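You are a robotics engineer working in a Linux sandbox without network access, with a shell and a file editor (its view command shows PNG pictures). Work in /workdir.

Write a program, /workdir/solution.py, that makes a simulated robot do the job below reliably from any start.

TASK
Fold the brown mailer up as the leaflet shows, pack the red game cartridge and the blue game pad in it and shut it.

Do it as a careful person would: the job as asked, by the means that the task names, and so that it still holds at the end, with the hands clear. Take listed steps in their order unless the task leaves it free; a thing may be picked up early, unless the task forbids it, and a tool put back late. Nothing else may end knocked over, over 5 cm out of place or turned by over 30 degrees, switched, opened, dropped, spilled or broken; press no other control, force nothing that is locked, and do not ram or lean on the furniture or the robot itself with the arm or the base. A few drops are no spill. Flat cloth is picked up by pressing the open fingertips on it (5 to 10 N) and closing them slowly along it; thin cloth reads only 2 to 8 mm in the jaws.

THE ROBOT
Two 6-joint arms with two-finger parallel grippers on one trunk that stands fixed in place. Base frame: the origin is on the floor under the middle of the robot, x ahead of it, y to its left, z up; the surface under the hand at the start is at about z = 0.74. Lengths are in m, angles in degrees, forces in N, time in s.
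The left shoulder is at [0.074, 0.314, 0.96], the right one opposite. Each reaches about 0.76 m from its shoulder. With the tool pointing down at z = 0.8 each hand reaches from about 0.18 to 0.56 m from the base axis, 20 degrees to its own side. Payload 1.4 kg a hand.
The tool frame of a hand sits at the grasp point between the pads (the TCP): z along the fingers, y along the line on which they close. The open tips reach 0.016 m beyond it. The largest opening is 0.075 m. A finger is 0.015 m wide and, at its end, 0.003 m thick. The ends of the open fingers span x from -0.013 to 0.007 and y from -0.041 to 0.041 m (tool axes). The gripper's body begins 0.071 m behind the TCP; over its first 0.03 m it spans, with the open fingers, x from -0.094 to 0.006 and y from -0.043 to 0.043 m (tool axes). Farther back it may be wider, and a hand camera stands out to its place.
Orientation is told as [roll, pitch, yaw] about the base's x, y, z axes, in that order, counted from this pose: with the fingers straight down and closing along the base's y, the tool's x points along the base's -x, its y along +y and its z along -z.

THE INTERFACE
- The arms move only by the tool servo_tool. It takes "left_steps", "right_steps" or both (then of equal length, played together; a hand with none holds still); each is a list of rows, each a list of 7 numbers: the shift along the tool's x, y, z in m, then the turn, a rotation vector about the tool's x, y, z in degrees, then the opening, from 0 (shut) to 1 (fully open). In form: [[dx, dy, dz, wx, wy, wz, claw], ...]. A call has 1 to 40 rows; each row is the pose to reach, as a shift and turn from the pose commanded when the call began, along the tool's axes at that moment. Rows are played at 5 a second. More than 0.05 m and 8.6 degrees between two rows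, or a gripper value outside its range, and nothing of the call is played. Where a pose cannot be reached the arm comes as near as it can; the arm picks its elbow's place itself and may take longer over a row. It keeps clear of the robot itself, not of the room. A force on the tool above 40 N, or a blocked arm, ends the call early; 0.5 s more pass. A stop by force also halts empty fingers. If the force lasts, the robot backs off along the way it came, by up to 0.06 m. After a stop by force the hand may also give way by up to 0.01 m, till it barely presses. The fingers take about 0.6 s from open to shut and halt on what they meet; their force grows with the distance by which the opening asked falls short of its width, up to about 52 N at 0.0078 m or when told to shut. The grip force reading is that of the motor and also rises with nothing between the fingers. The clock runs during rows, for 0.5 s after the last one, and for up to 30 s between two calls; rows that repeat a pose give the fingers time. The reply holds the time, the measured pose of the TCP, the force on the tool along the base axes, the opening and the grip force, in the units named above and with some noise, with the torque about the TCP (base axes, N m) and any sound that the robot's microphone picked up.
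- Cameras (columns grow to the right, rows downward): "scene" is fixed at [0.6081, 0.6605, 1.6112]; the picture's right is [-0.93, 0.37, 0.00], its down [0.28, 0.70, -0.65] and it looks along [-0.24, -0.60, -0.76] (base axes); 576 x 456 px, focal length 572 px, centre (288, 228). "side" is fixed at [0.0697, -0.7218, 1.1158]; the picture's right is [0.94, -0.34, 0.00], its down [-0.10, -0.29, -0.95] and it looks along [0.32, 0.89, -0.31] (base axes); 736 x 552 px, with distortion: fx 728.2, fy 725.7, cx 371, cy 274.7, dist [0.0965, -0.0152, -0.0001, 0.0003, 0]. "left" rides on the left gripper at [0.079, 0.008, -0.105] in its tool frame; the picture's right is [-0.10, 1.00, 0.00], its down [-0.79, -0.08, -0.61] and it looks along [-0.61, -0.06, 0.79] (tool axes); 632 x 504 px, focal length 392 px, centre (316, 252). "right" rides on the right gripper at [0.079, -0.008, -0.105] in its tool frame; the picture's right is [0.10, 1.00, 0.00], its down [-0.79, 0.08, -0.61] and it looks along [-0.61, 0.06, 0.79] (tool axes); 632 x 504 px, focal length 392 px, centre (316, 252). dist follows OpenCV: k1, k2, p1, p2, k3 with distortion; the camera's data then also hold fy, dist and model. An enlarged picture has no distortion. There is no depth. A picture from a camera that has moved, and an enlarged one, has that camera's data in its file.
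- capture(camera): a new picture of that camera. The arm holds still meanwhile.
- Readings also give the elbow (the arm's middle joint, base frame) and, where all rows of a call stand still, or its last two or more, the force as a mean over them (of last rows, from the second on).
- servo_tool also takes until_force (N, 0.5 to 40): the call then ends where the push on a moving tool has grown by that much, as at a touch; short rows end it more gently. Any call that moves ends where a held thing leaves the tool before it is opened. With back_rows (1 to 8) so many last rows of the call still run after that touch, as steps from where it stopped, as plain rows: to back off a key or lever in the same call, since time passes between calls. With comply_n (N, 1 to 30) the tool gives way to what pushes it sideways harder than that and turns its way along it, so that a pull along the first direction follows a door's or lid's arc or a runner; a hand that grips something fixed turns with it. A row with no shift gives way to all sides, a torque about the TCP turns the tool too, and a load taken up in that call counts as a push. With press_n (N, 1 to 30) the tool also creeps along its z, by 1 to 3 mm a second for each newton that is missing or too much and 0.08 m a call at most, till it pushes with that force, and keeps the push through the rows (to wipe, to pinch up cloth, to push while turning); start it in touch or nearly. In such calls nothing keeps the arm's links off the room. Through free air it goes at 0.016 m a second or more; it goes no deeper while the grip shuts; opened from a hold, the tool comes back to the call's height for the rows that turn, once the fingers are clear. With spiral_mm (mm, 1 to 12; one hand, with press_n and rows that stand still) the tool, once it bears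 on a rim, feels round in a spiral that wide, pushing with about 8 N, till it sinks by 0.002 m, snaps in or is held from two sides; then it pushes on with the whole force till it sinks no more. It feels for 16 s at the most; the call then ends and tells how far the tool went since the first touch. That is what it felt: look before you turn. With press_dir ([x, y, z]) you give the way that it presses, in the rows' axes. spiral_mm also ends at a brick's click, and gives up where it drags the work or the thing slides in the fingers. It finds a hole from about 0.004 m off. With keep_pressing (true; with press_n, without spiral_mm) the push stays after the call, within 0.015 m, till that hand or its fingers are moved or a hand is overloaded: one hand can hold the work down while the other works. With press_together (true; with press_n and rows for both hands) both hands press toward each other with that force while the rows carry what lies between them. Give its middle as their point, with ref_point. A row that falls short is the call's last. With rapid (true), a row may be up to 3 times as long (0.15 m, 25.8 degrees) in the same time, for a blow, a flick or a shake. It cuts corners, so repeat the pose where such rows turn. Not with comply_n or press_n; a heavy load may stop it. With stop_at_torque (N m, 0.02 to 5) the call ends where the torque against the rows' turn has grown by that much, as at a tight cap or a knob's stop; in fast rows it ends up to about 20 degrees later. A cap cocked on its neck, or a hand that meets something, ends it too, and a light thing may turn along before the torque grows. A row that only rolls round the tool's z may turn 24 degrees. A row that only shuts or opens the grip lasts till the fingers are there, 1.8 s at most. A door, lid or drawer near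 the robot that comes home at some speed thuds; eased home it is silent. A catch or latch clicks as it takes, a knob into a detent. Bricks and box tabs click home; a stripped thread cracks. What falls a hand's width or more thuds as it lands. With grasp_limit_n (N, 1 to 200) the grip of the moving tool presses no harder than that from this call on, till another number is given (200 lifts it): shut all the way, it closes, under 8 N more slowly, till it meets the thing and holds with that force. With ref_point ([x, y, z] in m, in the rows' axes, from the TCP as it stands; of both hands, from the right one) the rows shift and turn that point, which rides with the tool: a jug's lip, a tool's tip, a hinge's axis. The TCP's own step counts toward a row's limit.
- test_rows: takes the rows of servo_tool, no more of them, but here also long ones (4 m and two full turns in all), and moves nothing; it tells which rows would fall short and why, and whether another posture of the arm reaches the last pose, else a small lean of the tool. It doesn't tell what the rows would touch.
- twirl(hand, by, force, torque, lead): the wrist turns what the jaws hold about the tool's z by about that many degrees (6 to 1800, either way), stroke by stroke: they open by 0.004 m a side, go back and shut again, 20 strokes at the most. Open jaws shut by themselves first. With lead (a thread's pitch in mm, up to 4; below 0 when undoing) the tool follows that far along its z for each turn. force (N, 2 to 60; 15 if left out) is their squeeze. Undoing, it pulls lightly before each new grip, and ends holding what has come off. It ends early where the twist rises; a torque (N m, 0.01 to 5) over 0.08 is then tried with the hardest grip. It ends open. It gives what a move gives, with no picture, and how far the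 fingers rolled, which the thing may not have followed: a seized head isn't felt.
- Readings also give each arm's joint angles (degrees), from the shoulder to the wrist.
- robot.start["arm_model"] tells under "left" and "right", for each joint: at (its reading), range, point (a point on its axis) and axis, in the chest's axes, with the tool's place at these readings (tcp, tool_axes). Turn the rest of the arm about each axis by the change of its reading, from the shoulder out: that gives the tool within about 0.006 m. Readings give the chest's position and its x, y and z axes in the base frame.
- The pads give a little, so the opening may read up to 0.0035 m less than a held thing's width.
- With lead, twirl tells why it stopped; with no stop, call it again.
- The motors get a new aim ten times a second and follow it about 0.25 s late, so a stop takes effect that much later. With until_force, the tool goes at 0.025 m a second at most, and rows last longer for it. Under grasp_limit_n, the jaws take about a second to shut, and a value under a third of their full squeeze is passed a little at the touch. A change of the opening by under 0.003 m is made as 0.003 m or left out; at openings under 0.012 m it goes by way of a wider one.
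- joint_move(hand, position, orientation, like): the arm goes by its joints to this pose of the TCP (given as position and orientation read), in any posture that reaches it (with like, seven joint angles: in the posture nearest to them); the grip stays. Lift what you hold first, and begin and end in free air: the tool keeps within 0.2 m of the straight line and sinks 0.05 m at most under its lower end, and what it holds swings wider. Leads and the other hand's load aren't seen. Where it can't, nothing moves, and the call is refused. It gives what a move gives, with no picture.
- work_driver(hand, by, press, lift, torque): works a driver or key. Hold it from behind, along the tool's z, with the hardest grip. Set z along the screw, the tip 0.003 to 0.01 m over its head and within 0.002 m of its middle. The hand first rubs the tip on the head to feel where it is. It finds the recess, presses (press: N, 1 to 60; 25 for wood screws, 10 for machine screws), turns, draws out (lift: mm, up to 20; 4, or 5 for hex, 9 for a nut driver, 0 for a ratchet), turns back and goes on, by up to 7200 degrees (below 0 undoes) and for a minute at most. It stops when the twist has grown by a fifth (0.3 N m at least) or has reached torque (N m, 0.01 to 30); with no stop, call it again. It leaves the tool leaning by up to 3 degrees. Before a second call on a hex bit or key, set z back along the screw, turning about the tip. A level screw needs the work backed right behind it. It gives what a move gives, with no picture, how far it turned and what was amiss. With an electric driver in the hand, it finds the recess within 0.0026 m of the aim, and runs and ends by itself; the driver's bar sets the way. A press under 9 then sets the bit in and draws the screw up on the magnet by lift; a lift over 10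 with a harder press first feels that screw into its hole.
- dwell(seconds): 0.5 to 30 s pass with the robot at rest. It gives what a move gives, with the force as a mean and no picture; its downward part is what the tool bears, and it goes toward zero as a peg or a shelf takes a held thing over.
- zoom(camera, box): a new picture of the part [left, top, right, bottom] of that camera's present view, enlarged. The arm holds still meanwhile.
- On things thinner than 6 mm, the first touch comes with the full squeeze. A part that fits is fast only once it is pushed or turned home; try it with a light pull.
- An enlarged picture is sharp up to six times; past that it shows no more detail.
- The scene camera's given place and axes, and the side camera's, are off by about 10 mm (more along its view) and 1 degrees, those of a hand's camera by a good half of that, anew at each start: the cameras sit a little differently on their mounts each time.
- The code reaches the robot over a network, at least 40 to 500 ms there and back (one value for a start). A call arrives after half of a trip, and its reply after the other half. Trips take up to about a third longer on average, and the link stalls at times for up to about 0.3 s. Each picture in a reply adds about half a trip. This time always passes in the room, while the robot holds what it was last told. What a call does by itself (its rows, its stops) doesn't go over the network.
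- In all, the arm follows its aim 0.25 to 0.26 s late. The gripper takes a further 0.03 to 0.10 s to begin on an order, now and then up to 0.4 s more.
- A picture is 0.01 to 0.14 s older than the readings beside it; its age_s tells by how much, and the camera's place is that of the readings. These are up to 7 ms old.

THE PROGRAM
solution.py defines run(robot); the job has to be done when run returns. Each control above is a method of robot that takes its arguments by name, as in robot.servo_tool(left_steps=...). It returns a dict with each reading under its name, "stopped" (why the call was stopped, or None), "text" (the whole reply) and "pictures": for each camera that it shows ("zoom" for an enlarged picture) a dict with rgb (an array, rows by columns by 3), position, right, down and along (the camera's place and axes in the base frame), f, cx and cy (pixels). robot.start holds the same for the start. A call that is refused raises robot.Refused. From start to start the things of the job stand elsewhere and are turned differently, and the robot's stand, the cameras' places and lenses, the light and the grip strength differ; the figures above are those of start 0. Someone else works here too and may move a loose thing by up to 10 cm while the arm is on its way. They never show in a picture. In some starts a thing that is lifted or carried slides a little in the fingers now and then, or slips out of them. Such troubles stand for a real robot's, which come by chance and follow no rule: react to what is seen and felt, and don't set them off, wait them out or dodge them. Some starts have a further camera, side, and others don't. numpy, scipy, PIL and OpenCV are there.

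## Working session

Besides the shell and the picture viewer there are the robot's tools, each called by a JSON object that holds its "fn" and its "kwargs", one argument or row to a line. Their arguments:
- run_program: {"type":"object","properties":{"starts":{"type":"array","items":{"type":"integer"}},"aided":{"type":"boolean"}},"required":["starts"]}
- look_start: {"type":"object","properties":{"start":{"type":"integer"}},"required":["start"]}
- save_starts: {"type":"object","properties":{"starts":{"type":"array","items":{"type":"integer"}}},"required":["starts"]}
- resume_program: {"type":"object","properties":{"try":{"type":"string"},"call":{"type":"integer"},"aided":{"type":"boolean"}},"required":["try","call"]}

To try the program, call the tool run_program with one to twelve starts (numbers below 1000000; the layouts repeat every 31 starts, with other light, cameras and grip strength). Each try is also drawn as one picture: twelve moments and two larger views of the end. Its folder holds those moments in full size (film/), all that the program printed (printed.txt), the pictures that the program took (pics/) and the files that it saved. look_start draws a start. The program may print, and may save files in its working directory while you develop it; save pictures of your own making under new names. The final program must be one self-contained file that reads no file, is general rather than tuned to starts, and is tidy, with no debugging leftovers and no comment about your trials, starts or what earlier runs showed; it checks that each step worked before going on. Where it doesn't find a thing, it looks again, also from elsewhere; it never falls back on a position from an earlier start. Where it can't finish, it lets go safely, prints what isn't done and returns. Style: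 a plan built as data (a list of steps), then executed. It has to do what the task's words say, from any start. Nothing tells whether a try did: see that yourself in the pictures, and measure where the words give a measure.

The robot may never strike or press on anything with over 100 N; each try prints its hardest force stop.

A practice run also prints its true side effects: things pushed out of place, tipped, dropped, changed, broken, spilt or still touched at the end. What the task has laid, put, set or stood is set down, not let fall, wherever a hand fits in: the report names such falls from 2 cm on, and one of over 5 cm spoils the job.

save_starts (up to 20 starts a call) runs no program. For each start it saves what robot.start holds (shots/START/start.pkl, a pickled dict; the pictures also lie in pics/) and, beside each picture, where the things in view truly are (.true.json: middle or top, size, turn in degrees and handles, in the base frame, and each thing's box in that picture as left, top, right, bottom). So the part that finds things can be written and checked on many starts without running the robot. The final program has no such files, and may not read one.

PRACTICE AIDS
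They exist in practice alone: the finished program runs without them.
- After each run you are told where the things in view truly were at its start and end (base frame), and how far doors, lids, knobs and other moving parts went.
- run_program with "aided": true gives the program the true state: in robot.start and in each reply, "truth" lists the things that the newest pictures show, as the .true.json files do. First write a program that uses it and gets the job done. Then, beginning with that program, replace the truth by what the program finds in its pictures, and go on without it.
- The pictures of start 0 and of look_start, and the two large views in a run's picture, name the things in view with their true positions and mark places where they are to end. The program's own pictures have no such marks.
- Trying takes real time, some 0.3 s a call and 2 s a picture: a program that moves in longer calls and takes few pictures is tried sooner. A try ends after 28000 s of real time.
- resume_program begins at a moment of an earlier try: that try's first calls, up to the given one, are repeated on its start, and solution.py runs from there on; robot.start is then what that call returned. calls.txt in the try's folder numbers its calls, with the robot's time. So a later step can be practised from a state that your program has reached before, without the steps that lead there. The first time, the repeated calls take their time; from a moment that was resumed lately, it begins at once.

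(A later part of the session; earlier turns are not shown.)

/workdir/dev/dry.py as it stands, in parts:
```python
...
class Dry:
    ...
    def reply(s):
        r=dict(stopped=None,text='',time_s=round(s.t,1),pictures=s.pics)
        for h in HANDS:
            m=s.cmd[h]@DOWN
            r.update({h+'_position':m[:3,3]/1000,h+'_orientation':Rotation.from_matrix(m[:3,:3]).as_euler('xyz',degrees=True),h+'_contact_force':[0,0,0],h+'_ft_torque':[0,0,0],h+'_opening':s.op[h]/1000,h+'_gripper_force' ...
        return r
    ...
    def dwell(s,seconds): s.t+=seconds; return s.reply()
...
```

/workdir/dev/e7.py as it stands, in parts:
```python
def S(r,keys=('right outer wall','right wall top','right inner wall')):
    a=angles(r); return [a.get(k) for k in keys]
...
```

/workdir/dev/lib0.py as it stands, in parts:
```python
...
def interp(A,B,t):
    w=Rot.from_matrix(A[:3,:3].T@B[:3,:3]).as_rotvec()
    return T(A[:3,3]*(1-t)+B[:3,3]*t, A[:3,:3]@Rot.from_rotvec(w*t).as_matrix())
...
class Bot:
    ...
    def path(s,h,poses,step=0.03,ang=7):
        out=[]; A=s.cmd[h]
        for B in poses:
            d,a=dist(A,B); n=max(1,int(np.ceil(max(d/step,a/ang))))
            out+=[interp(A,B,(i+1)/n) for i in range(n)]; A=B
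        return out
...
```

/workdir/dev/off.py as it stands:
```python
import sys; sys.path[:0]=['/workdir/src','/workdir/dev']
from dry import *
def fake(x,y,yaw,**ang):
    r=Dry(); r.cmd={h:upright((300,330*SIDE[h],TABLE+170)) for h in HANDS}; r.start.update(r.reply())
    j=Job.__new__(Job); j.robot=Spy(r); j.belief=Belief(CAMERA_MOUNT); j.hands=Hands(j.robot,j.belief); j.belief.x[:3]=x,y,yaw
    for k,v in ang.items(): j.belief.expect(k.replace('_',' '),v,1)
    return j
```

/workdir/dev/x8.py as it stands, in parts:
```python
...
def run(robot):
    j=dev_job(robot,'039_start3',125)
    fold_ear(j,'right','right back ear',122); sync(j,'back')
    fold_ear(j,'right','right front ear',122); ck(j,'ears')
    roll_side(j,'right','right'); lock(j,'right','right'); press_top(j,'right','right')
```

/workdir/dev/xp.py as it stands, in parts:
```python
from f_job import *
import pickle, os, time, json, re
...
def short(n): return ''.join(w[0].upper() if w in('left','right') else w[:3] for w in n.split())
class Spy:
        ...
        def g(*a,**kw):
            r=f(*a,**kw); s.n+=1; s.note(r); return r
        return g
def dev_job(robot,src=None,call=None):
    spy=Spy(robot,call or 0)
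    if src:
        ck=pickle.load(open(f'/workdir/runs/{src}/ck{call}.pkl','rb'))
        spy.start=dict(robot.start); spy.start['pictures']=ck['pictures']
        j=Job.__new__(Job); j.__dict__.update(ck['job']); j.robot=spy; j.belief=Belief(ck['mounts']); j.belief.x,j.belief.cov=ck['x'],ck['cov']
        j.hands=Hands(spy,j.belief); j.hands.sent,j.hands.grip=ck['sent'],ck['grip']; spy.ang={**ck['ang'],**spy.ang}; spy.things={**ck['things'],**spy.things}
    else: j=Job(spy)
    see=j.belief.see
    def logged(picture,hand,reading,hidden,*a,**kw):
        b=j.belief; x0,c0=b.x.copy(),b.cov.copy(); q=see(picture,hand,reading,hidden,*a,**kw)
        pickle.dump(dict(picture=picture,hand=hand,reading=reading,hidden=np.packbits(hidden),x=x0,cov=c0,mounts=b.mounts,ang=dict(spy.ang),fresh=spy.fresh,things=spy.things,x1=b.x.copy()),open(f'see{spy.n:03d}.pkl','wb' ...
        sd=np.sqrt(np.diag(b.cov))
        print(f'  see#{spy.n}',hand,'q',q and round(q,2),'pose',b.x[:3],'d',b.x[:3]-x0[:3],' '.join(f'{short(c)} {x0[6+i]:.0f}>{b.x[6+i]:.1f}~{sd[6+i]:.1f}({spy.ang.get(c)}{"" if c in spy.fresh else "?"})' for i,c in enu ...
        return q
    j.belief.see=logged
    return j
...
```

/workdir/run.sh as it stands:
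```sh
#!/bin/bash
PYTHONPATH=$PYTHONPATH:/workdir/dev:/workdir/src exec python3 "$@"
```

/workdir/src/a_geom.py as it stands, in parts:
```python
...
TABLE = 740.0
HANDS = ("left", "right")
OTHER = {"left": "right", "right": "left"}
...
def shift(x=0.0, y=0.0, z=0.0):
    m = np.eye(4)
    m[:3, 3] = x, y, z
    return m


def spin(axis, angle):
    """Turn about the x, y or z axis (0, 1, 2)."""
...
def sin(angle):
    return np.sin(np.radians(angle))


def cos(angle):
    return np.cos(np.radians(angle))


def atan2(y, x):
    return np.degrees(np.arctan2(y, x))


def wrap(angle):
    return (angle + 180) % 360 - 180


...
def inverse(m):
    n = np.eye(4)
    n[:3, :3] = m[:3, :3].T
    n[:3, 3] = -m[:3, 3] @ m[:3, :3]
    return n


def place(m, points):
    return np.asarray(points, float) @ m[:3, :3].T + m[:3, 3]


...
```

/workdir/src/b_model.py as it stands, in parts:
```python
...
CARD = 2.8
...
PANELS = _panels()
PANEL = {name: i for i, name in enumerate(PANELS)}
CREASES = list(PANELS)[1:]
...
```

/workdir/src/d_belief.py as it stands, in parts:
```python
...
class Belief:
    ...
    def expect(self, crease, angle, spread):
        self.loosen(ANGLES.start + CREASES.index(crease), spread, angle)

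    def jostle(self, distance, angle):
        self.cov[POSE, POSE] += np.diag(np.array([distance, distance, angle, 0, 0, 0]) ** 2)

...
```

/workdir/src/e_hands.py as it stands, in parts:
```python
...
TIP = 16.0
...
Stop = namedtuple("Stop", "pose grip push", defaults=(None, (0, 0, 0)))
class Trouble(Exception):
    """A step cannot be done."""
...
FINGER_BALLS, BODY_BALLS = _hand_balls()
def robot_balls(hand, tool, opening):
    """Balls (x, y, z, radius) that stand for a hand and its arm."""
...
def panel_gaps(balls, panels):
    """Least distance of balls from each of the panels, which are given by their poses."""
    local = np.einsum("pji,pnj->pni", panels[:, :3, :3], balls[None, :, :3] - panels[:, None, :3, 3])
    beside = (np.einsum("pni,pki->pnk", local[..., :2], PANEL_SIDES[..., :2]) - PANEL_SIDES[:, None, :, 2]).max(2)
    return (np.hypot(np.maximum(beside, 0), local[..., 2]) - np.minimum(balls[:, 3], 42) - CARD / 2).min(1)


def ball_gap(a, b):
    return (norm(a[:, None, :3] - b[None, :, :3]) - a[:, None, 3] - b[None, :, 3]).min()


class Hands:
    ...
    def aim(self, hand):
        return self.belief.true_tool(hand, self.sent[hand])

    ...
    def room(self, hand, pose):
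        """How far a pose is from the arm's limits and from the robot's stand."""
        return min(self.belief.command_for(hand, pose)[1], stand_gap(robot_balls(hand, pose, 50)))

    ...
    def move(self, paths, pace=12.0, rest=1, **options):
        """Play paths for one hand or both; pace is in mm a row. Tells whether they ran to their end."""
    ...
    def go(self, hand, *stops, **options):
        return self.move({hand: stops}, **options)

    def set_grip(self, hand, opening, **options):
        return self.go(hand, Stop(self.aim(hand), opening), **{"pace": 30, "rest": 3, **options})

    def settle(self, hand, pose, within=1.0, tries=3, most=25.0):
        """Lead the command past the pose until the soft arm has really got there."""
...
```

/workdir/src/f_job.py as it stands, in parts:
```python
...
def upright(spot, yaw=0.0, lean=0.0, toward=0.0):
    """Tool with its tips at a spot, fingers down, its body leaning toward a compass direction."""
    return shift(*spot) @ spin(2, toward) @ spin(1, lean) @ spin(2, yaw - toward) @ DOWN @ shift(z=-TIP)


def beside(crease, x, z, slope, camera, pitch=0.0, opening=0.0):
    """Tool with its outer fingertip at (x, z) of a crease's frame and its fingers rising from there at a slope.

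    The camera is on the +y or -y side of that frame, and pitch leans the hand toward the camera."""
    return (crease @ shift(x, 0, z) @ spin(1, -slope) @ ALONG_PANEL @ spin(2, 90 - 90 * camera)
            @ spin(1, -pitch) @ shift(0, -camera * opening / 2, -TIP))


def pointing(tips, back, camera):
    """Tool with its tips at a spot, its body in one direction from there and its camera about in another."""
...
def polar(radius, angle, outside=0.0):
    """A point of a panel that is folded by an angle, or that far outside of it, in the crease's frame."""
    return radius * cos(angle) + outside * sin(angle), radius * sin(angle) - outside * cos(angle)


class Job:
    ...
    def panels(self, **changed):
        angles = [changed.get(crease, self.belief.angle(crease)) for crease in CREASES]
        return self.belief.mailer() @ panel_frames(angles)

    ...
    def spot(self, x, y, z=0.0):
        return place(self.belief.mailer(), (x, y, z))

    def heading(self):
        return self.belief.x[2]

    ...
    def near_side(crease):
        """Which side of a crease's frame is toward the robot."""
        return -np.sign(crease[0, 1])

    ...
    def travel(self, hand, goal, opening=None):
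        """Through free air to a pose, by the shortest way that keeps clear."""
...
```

```bash
cd /workdir; cat > src/g_fold.py <<'EOF'
from f_job import *

# ---------------------------------------------------------------- folding

Hold = namedtuple("Hold", "hand pose force pinch")
OUTWARD = {"left": -1, "right": 1}


def rest_angle(peak):
    """Where a crease comes back to after it was held at a peak angle for some seconds."""
    return 0.63 * (peak - 11.5)


def down(pose, force, grip=None):
    return Stop(pose, grip, (0, 0, -force))


class Folder(Job):
    hold = None

    # ------------------------------------------------------------ holding the mailer

    def approach(self, hand, pose, opening, away=None):
        """Travel to a place short of a pose, get there exactly, and go on to the pose."""
        before = pose @ shift(z=-40) if away is None else shift(*away) @ pose
        self.travel(hand, before, opening)
        self.hands.settle(hand, before, 1.5)
        self.hands.go(hand, pose, pace=8)

    def press(self, hand, spot, yaw, lean, toward, opening, force):
        """Hold the mailer down with the fingertips at a spot of its own frame."""
        pose = upright(spot, yaw, lean, toward)
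        lowest = place(pose, [(x, y * (opening / 2 + 3), TIP) for x in (-6, 6) for y in (-1, 1)])[:, 2].min()
        pose = self.belief.mailer() @ shift(z=spot[2] - lowest) @ pose
        self.approach(hand, shift(z=4) @ pose, opening, (0, 0, 16))
        self.hands.go(hand, down(pose, force), pace=20, rest=0)
        self.hold = Hold(hand, pose, force, False)

    def press_flat(self, hand, x, y, yaw, lean, toward, opening, force):
        """The same on the blank as it lies across, with x counted away from the robot."""
        if cos(self.heading()) < 0:
            x, yaw, toward = -x, 180 - yaw, 180 - toward
        self.press(hand, (x, y, CARD), yaw, lean, toward, opening, force)

    def pinch(self, hand, pose):
        """Shut the fingers on card."""
        self.hands.go(hand, Stop(pose, 0), pace=5, rest=3)
        self.hold = Hold(hand, pose, 0, True)
        if not 1 < self.hands.opening(hand) < 7:
            raise Trouble(f"the {hand} hand missed the card")

    def wall_grip(self, wall, along, radius, angle, camera, pitch):
        return beside(self.crease(wall, along), *polar(radius, angle), max(angle, 66), camera, pitch)

    def hold_wall(self, hand, wall):
        """Hold the front or the back wall upright by its end, and the mailer down with it."""
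        side = OUTWARD[hand]
        along, radius, pitch = {"front": (58, 36, 30), "back": (71, 48, -47)}[wall]
        grip = lambda angle: self.wall_grip(wall, along * side, radius, angle, side, pitch)
        angle = self.belief.angle(wall)
        self.approach(hand, grip(angle), 24)
        self.hands.settle(hand, grip(angle), 1.5)
        self.pinch(hand, grip(angle))
        self.hands.go(hand, down(grip(89), 8), pace=8)
        self.hold = Hold(hand, grip(89), 8, True)
        self.belief.expect(wall, 89, 1)
        self.note(hand, "holds")  # dev

    def let_go(self):
        if self.hold:
            hand, pose, _, pinch = self.hold
            self.hold = None
            self.hands.go(hand, pose, pace=25, rest=0)
            if pinch:
                self.hands.set_grip(hand, 30)
            self.hands.go(hand, pose @ shift(z=-45), pace=20, rest=0)

    def sweep(self, hand, crease, path, start, end, push, most, step, tip=(0, 0, TIP), inward=0.0):
        """Lead a fingertip round a crease, pushing as hard as the panel has resisted so far."""
        angle = start
        for _ in range(int((end - start) / step) + 5):
            goal = min(angle + step, end)
            self.hands.go(hand, *[Stop(path(a), None, crease[:3, :3] @ np.insert(polar(-inward, a, -push), 1, 0))
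                                  for a in np.linspace(angle, goal, 4)[1:]], pace=9, rest=0)
            pose, force = self.hands.bearing(hand)
            x, _, z = place(inverse(crease) @ pose, tip)
            angle = goal + wrap(atan2(z, x) - goal)
            force = force @ crease[:3, :3]
            push = np.clip(force[2] * cos(angle) - force[0] * sin(angle) + 0.3 * (goal - angle > 3), 0, most)
            self.note(hand, f"sweep {goal:.0f}", crease, tip)  # dev
            if angle > end - 2.5:
                break
        return angle

    def wait(self, seconds):
        self.hands.reply = self.robot.dwell(seconds=seconds)

    # ------------------------------------------------------------ the blank lies across

    def hand_at(self, panel):
        """The hand on whose side a panel lies."""
        return "left" if PANELS[panel][1][1] * cos(self.heading()) > 0 else "right"

    def fold_flat(self, name, along, reach, peak, seconds):
        """Pry a panel off the table by its edge with the pad of one finger, then push it over from below."""
        hand, hands, (holder, held, weight, _) = OTHER[self.hold.hand], self.hands, self.hold
        crease, opening, edge = self.crease(name, along), 30, reach - 1
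        camera = self.near_side(crease)
        tip = (0, camera * opening / 2, TIP)
        at = lambda x, z, slope: beside(crease, x, z, slope, camera, 0, opening)
        force = lambda x, z: crease[:3, :3] @ (x, 0, z)
        over = lambda a: at(*polar(reach - np.interp(a, (0, 30, 60), (2, 8, 13)), a), np.interp(a, (65, 125, 150), (72, 45, 60)))
        seat = lambda slope: [at(edge + 11, 3, slope), Stop(at(edge + 5, -1, slope), None, force(0, -2)),
                              Stop(at(edge, -1, slope), None, force(-2, -5))]
        brace = lambda against: [Stop(held, None, force(against, -weight))]
        self.approach(hand, at(edge + 13, 10, 81), opening, (0, 0, 6))
        hands.move({hand: [*seat(81), Stop(at(edge, -1, 81), None, force(-10, -5))], holder: brace(6)}, pace=7, rest=0)
        self.note(hand, "seat", crease, tip)  # dev
        hands.go(hand, *[Stop(at(*polar(edge, a, 1), 81), None, force(*polar(-min(10 + 0.4 * a, 14), a, -min(0.45 * a, 6))))
                         for a in (1, 8, 16, 26, 36)], pace=9, rest=0)
        self.note(hand, "lift", crease, tip)  # dev
        hands.move({hand: [at(*polar(edge + 2, 36), 81), at(edge + 18, 30, 81), at(edge + 18, 12, 72), *seat(72)[:2],
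                           Stop(over(1), None, force(-4, 0))], holder: brace(3)}, pace=10, rest=0)
        self.note(hand, "again", crease, tip)  # dev
        reached = self.sweep(hand, crease, over, 1, peak, 4, 20, 22, tip, 3)
        self.wait(seconds)
        clear = rest_angle(reached) - 15
        hands.move({hand: [*map(over, np.linspace(reached, clear, 6)), shift(z=35) @ over(clear)], holder: brace(0)}, pace=14, rest=0)
        self.let_go()
        self.belief.expect(name, rest_angle(reached), 8)
        self.belief.jostle(2, 1)

    def fold_front(self):
        """Bend the front wall so far over that it stays upright."""
        self.press_flat(OTHER[self.hand_at("front")], -35, 24, 60, 28, 60, 50, 17)
        self.fold_flat("front", -35 * np.sign(cos(self.heading())), 58, 151, 6)
        for side in HANDS:
            self.belief.expect(side + " front ear", -30, 10)

    def fold_flap(self):
        """Bend the tuck flap up a little, so that a finger can get under it."""
        self.press_flat(OTHER[self.hand_at("flap")], -15, 135, 300, 14, 300, 50, 17)
        self.fold_flat("flap", 0, 51.6, 55, 0.5)

    def raise_back(self):
        """Lift the lid by its flap, and the back wall with it."""
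        hand, crease = self.hand_at("back"), self.crease("back")
        self.press_flat(OTHER[hand], 0, 25, 0, 33, 280, 0, 10)
        at = lambda x, z, slope=34: beside(crease, x, z, slope, self.near_side(crease))
        over = lambda a: at(*polar(np.interp(a, (2, 14), (182, 179)), a), np.interp(a, (5, 90), (34, 50)))
        self.approach(hand, at(198, 11), 0, crease[:3, :3] @ (17, 0, 13))
        self.hands.go(hand, at(182, 6), *[Stop(over(a), None, (0, 0, 1.2)) for a in (4, 7, 11, 16, 22)], pace=8, rest=0)
        self.sweep(hand, crease, over, 22, 110, 1.2, 3, 30)
        self.wait(5)
        self.hands.go(hand, *map(over, np.linspace(110, 45, 6)), over(45) @ shift(z=-50), pace=20, rest=0)
        self.let_go()
        self.belief.expect("back", 50, 6)
        self.belief.expect("lid", 1, 2)
        self.belief.jostle(2, 1)

    def turn_box(self, x, y):
        """Take the mailer by its front wall and bring it to a place, with that wall toward the robot."""
        hand = "left" if wrap(self.heading() + 90) > 0 else "right"
        grip = self.wall_grip("front", 0, 36, self.belief.angle("front"), OUTWARD[hand], 20)
        self.approach(hand, grip, 24)
        self.pinch(hand, grip)
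        start, held = self.belief.x[:3].copy(), inverse(self.belief.mailer()) @ self.hands.pose(hand)
        at = lambda p: shift(p[0], p[1], TABLE) @ spin(2, p[2]) @ held
        goal = (x, y, start[2] + wrap(-90 - start[2]))
        self.hands.go(hand, *map(at, np.linspace(start, goal, 10)))
        self.hands.settle(hand, at(goal), 2)
        mailer = self.hands.pose(hand) @ inverse(held)
        self.belief.x[:3] = *mailer[:2, 3], atan2(mailer[1, 0], mailer[0, 0])
        self.belief.jostle(4, 2)
        self.hold = self.hold._replace(pose=self.hands.aim(hand))
        self.let_go()

    # ------------------------------------------------------------ the front faces the robot

    def bend_back(self, hand):
        """Take the back wall by its ear and bend it far over."""
        side, peak = OUTWARD[hand], 130
        grip = lambda angle, along=104: self.wall_grip("back", along * side, 35, angle, side, -32)
        angle = self.belief.angle("back")
        angle = max(angle, (angle + 66) / 2 - 2)
        self.approach(hand, grip(angle), 32, (grip(angle, 146) - grip(angle))[:3, 3])
        self.hands.settle(hand, grip(angle), 1.5)
        self.pinch(hand, grip(max(angle, 66)))
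        self.hands.go(hand, *[down(grip(a), 3) for a in np.linspace(max(angle, 66), peak, 9)], pace=10)
        self.note(hand, "bent")  # dev
        self.wait(6)
        self.hands.go(hand, *map(grip, np.linspace(peak, 76, 6)))
        self.hold = self.hold._replace(pose=grip(76))
        self.let_go()
        self.belief.expect("back", rest_angle(peak), 4)
        self.belief.jostle(5, 3)

    def tab_pose(self, name, angle, radius, height, stance, **changed):
        """Shut fingers behind a tab on the side of an upright panel. Their stance is the bearing and the size
        of their lean and the bearing of the camera, all counted like the tab's angle."""
        parent, (x, _), _, _ = PANELS[name]
        panel, hinge = self.panels(**changed)[PANEL[parent]], PANELS[parent][1][1]
        out, up, inward = panel[:3, 0] * np.sign(x), panel[:3, 1] * np.sign(hinge), panel[:3, 2]
        toward = lambda a: cos(a) * out + sin(a) * inward
        bearing, lean, camera = (np.interp(angle, (0, 140), ends) for ends in zip(*stance))
        return pointing(place(panel, (x, hinge + np.sign(hinge) * height, 0)) + radius * toward(angle),
                        cos(lean) * up + sin(lean) * toward(bearing), toward(camera))

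    def fold_ear(self, side, wall):
        name, peak = f"{side} {wall} ear", 124
        stance = {"back": ((28, 54, 92), (72, 50, 140)), "front": ((15, 32, -10), (45, 28, 15))}[wall]
        over = lambda a, radius=31, height=36: self.tab_pose(name, a, radius, height, stance)
        behind = min(self.belief.angle(name), 40) - 19
        self.approach(side, over(behind, 40), 0, (over(behind + 5, 62, 50) - over(behind, 40))[:3, 3])
        crease = self.crease(name, np.sign(PANELS[wall][1][1]) * 85)
        self.note(side, "behind", crease)  # dev
        self.sweep(side, crease, over, behind, peak, 1.8, 3, 40)
        self.wait(4)
        self.hands.go(side, *map(over, np.linspace(peak, 55, 5)), over(55, 40, 80), pace=16, rest=0)
        self.belief.expect(name, rest_angle(peak + 14), 8)
        self.note(side, "ear")  # dev

    def astride(self, side, z, opening, x=CARD / 2, slope=90, force=(0, 0)):
        """The open fingers over a side wall, with the outer tip at (x, z) of the outer wall's crease."""
        crease = self.crease(side + " outer wall", -14)
        pose = beside(crease, x, z, slope, self.near_side(crease), np.interp(z, (25, 60), (26, 38)), opening)
        return Stop(pose, opening, crease[:3, :3] @ (force[0], 0, force[1]))

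    def raise_side(self, side):
        """Tip the mailer, slip a finger under one side and lift that side upright."""
        hands, (holder, held, weight, _) = self.hands, self.hold
        crease = self.crease(side + " outer wall", -14)
        far_edge = crease @ shift(-166.6, 0, -CARD / 2)
        tipped = lambda angle, force: down(far_edge @ spin(1, -angle) @ inverse(far_edge) @ held, force)
        at = lambda x, z, slope=35, pitch=0: beside(crease, x, z, slope, self.near_side(crease), pitch)
        over = lambda a: at(*polar(98, a, 3), np.interp(a, (20, 92), (35, 70)), np.interp(a, (20, 80), (0, 38)))
        self.travel(side, at(150, 30), 0)
        hands.settle(side, at(150, 30), 2)
        hands.go(holder, *[tipped(a, 2) for a in (0, 5, 10)], pace=6)
        self.note(side, "tipped", crease)  # dev
        hands.go(side, at(130, 11), over(6), pace=8)
        hands.move({holder: [tipped(10, 2), tipped(5, 2), tipped(0, 3), tipped(0, weight)],
                    side: [down(over(a), -1) for a in (12, 18, 24, 30)]}, pace=6, rest=0)
        self.note(side, "lifted", crease)  # dev
        self.sweep(side, crease, over, 30, 92, 1.1, 2, 32)

    def curl_side(self, side):
        """With one finger outside the outer wall, the other leads the inner wall over and down."""
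        def curl(angle):
            x, z = np.array((0, 58)) + polar(6.7, 90 + angle / 2) + polar(34, 90 + angle, 3)
            opening = max(np.interp(angle, (10, 60), (0, 1)) * (np.interp(angle, (110, 150), (12, CARD / 2)) - x), 0)
            force = np.array(polar(0, 90 + angle, -2.6)) * (np.interp(angle, (110, 150), (1, 0)), 1)
            return self.astride(side, z, opening, x + opening, np.interp(angle, (0, 50), (70, 90)), force)

        for angles in ((10, 20, 30, 40), (50, 60, 70, 80), (90, 100, 110, 120)):  # dev
            self.hands.go(side, *map(curl, angles), pace=6, rest=0)  # dev
            self.note(side, f"curl {angles[-1]}", self.crease(side + " outer wall", -14))  # dev
        self.hands.go(side, *map(curl, range(130, 160, 10)), pace=6, rest=0)
        self.note(side, "curled", self.crease(side + " outer wall", -14))  # dev

    def squeeze_side(self, side):
        """Slowly squeeze the double wall near its foot, so that the tab finds its slot."""
        hands = self.hands
        hands.go(side, self.astride(side, 16, 28))
        hands.settle(side, self.astride(side, 16, 28).pose, 1.5)
        for opening in (20, 16.5, 13):
            hands.go(side, self.astride(side, 16, opening), pace=2, rest=2)
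            self.note(side, f"squeeze {opening}", self.crease(side + " outer wall", -14))  # dev
        hands.go(side, self.astride(side, 12, 13, force=(0, -3)), pace=3, rest=5)
        self.note(side, "dragged", self.crease(side + " outer wall", -14))  # dev
        hands.go(side, self.astride(side, 16, 13), self.astride(side, 16, 22, 6), pace=3)
        hands.go(side, self.astride(side, 80, 22, 6))
        self.note(side, "up")  # dev

    def press_top(self, side):
        """Push the top of a double wall down till its tab is home."""
        top = lambda z, force=0: self.astride(side, z, 0, -4.5, force=(0, -force))
        self.hands.go(side, top(80), top(66))
        self.hands.settle(side, top(66).pose, 1.5)
        self.hands.go(side, top(61, 4), top(61, 14), rest=4)
        self.note(side, "pressed")  # dev
        self.hands.go(side, top(61), top(90), pace=20)
EOF
python3 - <<'EOF'
s=open('/workdir/dev/xp.py').read()
s=s.replace("from f_job import *","from g_fold import *")
s=s.replace("def dev_job(robot,src=None,call=None):","""class Dev(TOP):
    last={}
    def note(j,h,tag,K=None,pt=(0,0,TIP)):
        a=j.robot.ang; t=j.robot.things.get('brown mailer'); s=''
        if K is not None:
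            P,F=j.hands.bearing(h); p=place(inverse(K)@P,pt); F=F@K[:3,:3]; b=atan2(p[2],p[0])
            s=f'r{np.hypot(p[0],p[2]):.0f} b{b:.0f} y{p[1]:.0f} Fr{F[0]*cos(b)+F[2]*sin(b):.1f} Ft{F[2]*cos(b)-F[0]*sin(b):.1f} '
        if t and j.robot.fresh: a={**a,'x':t['centre'][0]*1000,'y':t['centre'][1]*1000,'yaw':t['yaw'],'tilt':t['tilt']}
        ch={k:v for k,v in a.items() if abs(v-j.last.get(k,0))>0.9}; j.last={**j.last,**ch}
        print(f'  #{j.robot.n} {tag} {s}op{j.hands.opening(h):.1f} |',' '.join(f'{short(k)} {v:g}' for k,v in ch.items()))
def dev_job(robot,src=None,call=None):""").replace("j=Job.__new__(Job)","j=Dev.__new__(Dev)").replace("j=Job(spy)","j=Dev(spy)").replace("TN={","TOP=Folder\nTN={")
open('/workdir/dev/xp.py','w').write(s)
s=open('/workdir/dev/off.py').read().replace("Job.__new__(Job)","Dev.__new__(Dev)")
open('/workdir/dev/off.py','w').write(s)
s=open('/workdir/dev/dry.py').read().replace("h+'_opening':s.op[h]/1000","h+'_opening':max(s.op[h],2.5)/1000")
open('/workdir/dev/dry.py','w').write(s)
EOF
cat > /tmp/t.py <<'EOF'
from opt import *
j=fake(389,25,-91,front=90,flap=31,back=89,right_front_ear=88,right_back_ear=88)
def rep(tag,h,pose,op,skip=(),**ang):
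    b=robot_balls(h,pose,op); g=panel_gaps(b,j.panels(**ang))
    for s in skip: g[[i for n,i in PANEL.items() if s in n]]=99
    print(tag,'room',round(j.hands.room(h,pose)),'table',round((b[:,2]-b[:,3]).min()-TABLE),[(short((['base']+CREASES)[i]),round(g[i])) for i in np.argsort(g)[:3]],'other',round(ball_gap(b,ob)))
G=j.wall_grip('back',-71,48,89,-1,-47); ob=robot_balls('left',G,3)
for a in (72,89):
    b=robot_balls('left',j.wall_grip('back',-71,48,a,-1,-47),24); nb=2*len(FINGER_BALLS); g=panel_gaps(b[nb:],j.panels(back=a)); print(a,'room',j.hands.room('left',j.wall_grip('back',-71,48,a,-1,-47)),'table',(b[:,2]-b[:,3]).min()-TABLE,g.min(),CREASES[g.argmin()-1])
calls=[]
j.hands.go=lambda h,*s,**k: calls.extend(s); j.note=lambda *a:0
j.curl_side('right')
for s in calls+[j.astride('right',16,28),j.astride('right',12,13),j.astride('right',50,22,6),j.astride('right',61,0,-4.5)]: rep(f'op{s.grip:.0f}','right',s.pose,s.grip,('right outer','right wall','right inner','right front ear','right back ear','base'))
EOF
./run.sh /tmp/t.py
```

```text
72 room 21.3195283442368 table 11.934126371418301 6.01382330610034 left wing
89 room 20.4393979165999 table 20.109481344348637 6.01382330610034 left wing
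op0 room 37 table 97 [('fla', 29), ('fro', 46), ('lid', 49)] other 164
op4 room 38 table 96 [('fla', 18), ('fro', 46), ('lid', 47)] other 158
op11 room 37 table 94 [('fla', 9), ('fro', 44), ('lid', 47)] other 148
op20 room 36 table 90 [('fla', 2), ('fro', 42), ('lid', 46)] other 138
op31 room 35 table 87 [('fla', 1), ('fro', 39), ('Rwin', 40)] other 130
op43 room 34 table 82 [('fla', 3), ('fro', 36), ('Rwin', 38)] other 128
op47 room 33 table 76 [('fla', 6), ('fro', 33), ('lid', 37)] other 125
op49 room 33 table 70 [('fla', 9), ('fro', 29), ('lid', 33)] other 124
op51 room 33 table 64 [('fla', 12), ('fro', 25), ('lid', 30)] other 124
op51 room 33 table 58 [('fla', 15), ('fro', 21), ('lid', 28)] other 123
op50 room 36 table 52 [('fla', 15), ('fro', 18), ('lid', 22)] other 123
op46 room 38 table 46 [('fla', 15), ('fro', 16), ('lid', 18)] other 123
op41 room 40 table 40 [('fro', 14), ('lid', 14), ('fla', 15)] other 122
op34 room 42 table 35 [('Rwin', 11), ('lid', 11), ('fro', 12)] other 123
op27 room 44 table 31 [('Rwin', 8), ('lid', 8), ('fro', 11)] other 124
op28 room 48 table 15 [('Rwin', 4), ('lid', 4), ('fro', 6)] other 117
op13 room 48 table 11 [('lid', 4), ('Rwin', 4), ('fro', 5)] other 127
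op22 room 36 table 49 [('fla', 15), ('fro', 17), ('lid', 20)] other 136
op0 room 33 table 59 [('fla', 14), ('fro', 22), ('lid', 28)] other 137
```

```bash
cd /workdir && ls && ls src dev runs | head -150
```

```text
__pycache__
dev
pics
run.sh
runs
shots
solution.py
src
start0
dev:
build.sh
c1.py
c2.py
c3.py
c4.py
c5.py
c6.py
dbg.py
dry.py
e1.py
e2.py
e3.py
e4.py
e5.py
e6.py
e7.py
e8.py
kin.py
lib0.py
mk.py
model.py
mont.py
off.py
opt.py
ov.py
rect.py
vis.py
x0.py
x1.py
x2.py
x3.py
x4.py
x5.py
x6.py
x7.py
x7lib.py
x8.py
x8lib.py
x9.py
xp.py

runs:
003_start0
004_start0
005_start18
006_start22
007_start22
008_start22
009_start22
010_start22
011_start22
011_start56
011_start9
012_start3
013_start3
014_start3
015_start3
016_start3
017_start3
018_start3
019_start3
020_start3
021_start3
022_start3
023_start3
024_start3
025_start3
026_start3
027_start3
028_start3
029_start3
030_start3
031_start3
032_start3
033_start3
034_start3
035_start3
036_start3
037_start3
038_start3
039_start3
040_start3

src:
a_geom.py
b_model.py
c_see.py
d_belief.py
e_hands.py
f_job.py
g_fold.py
```

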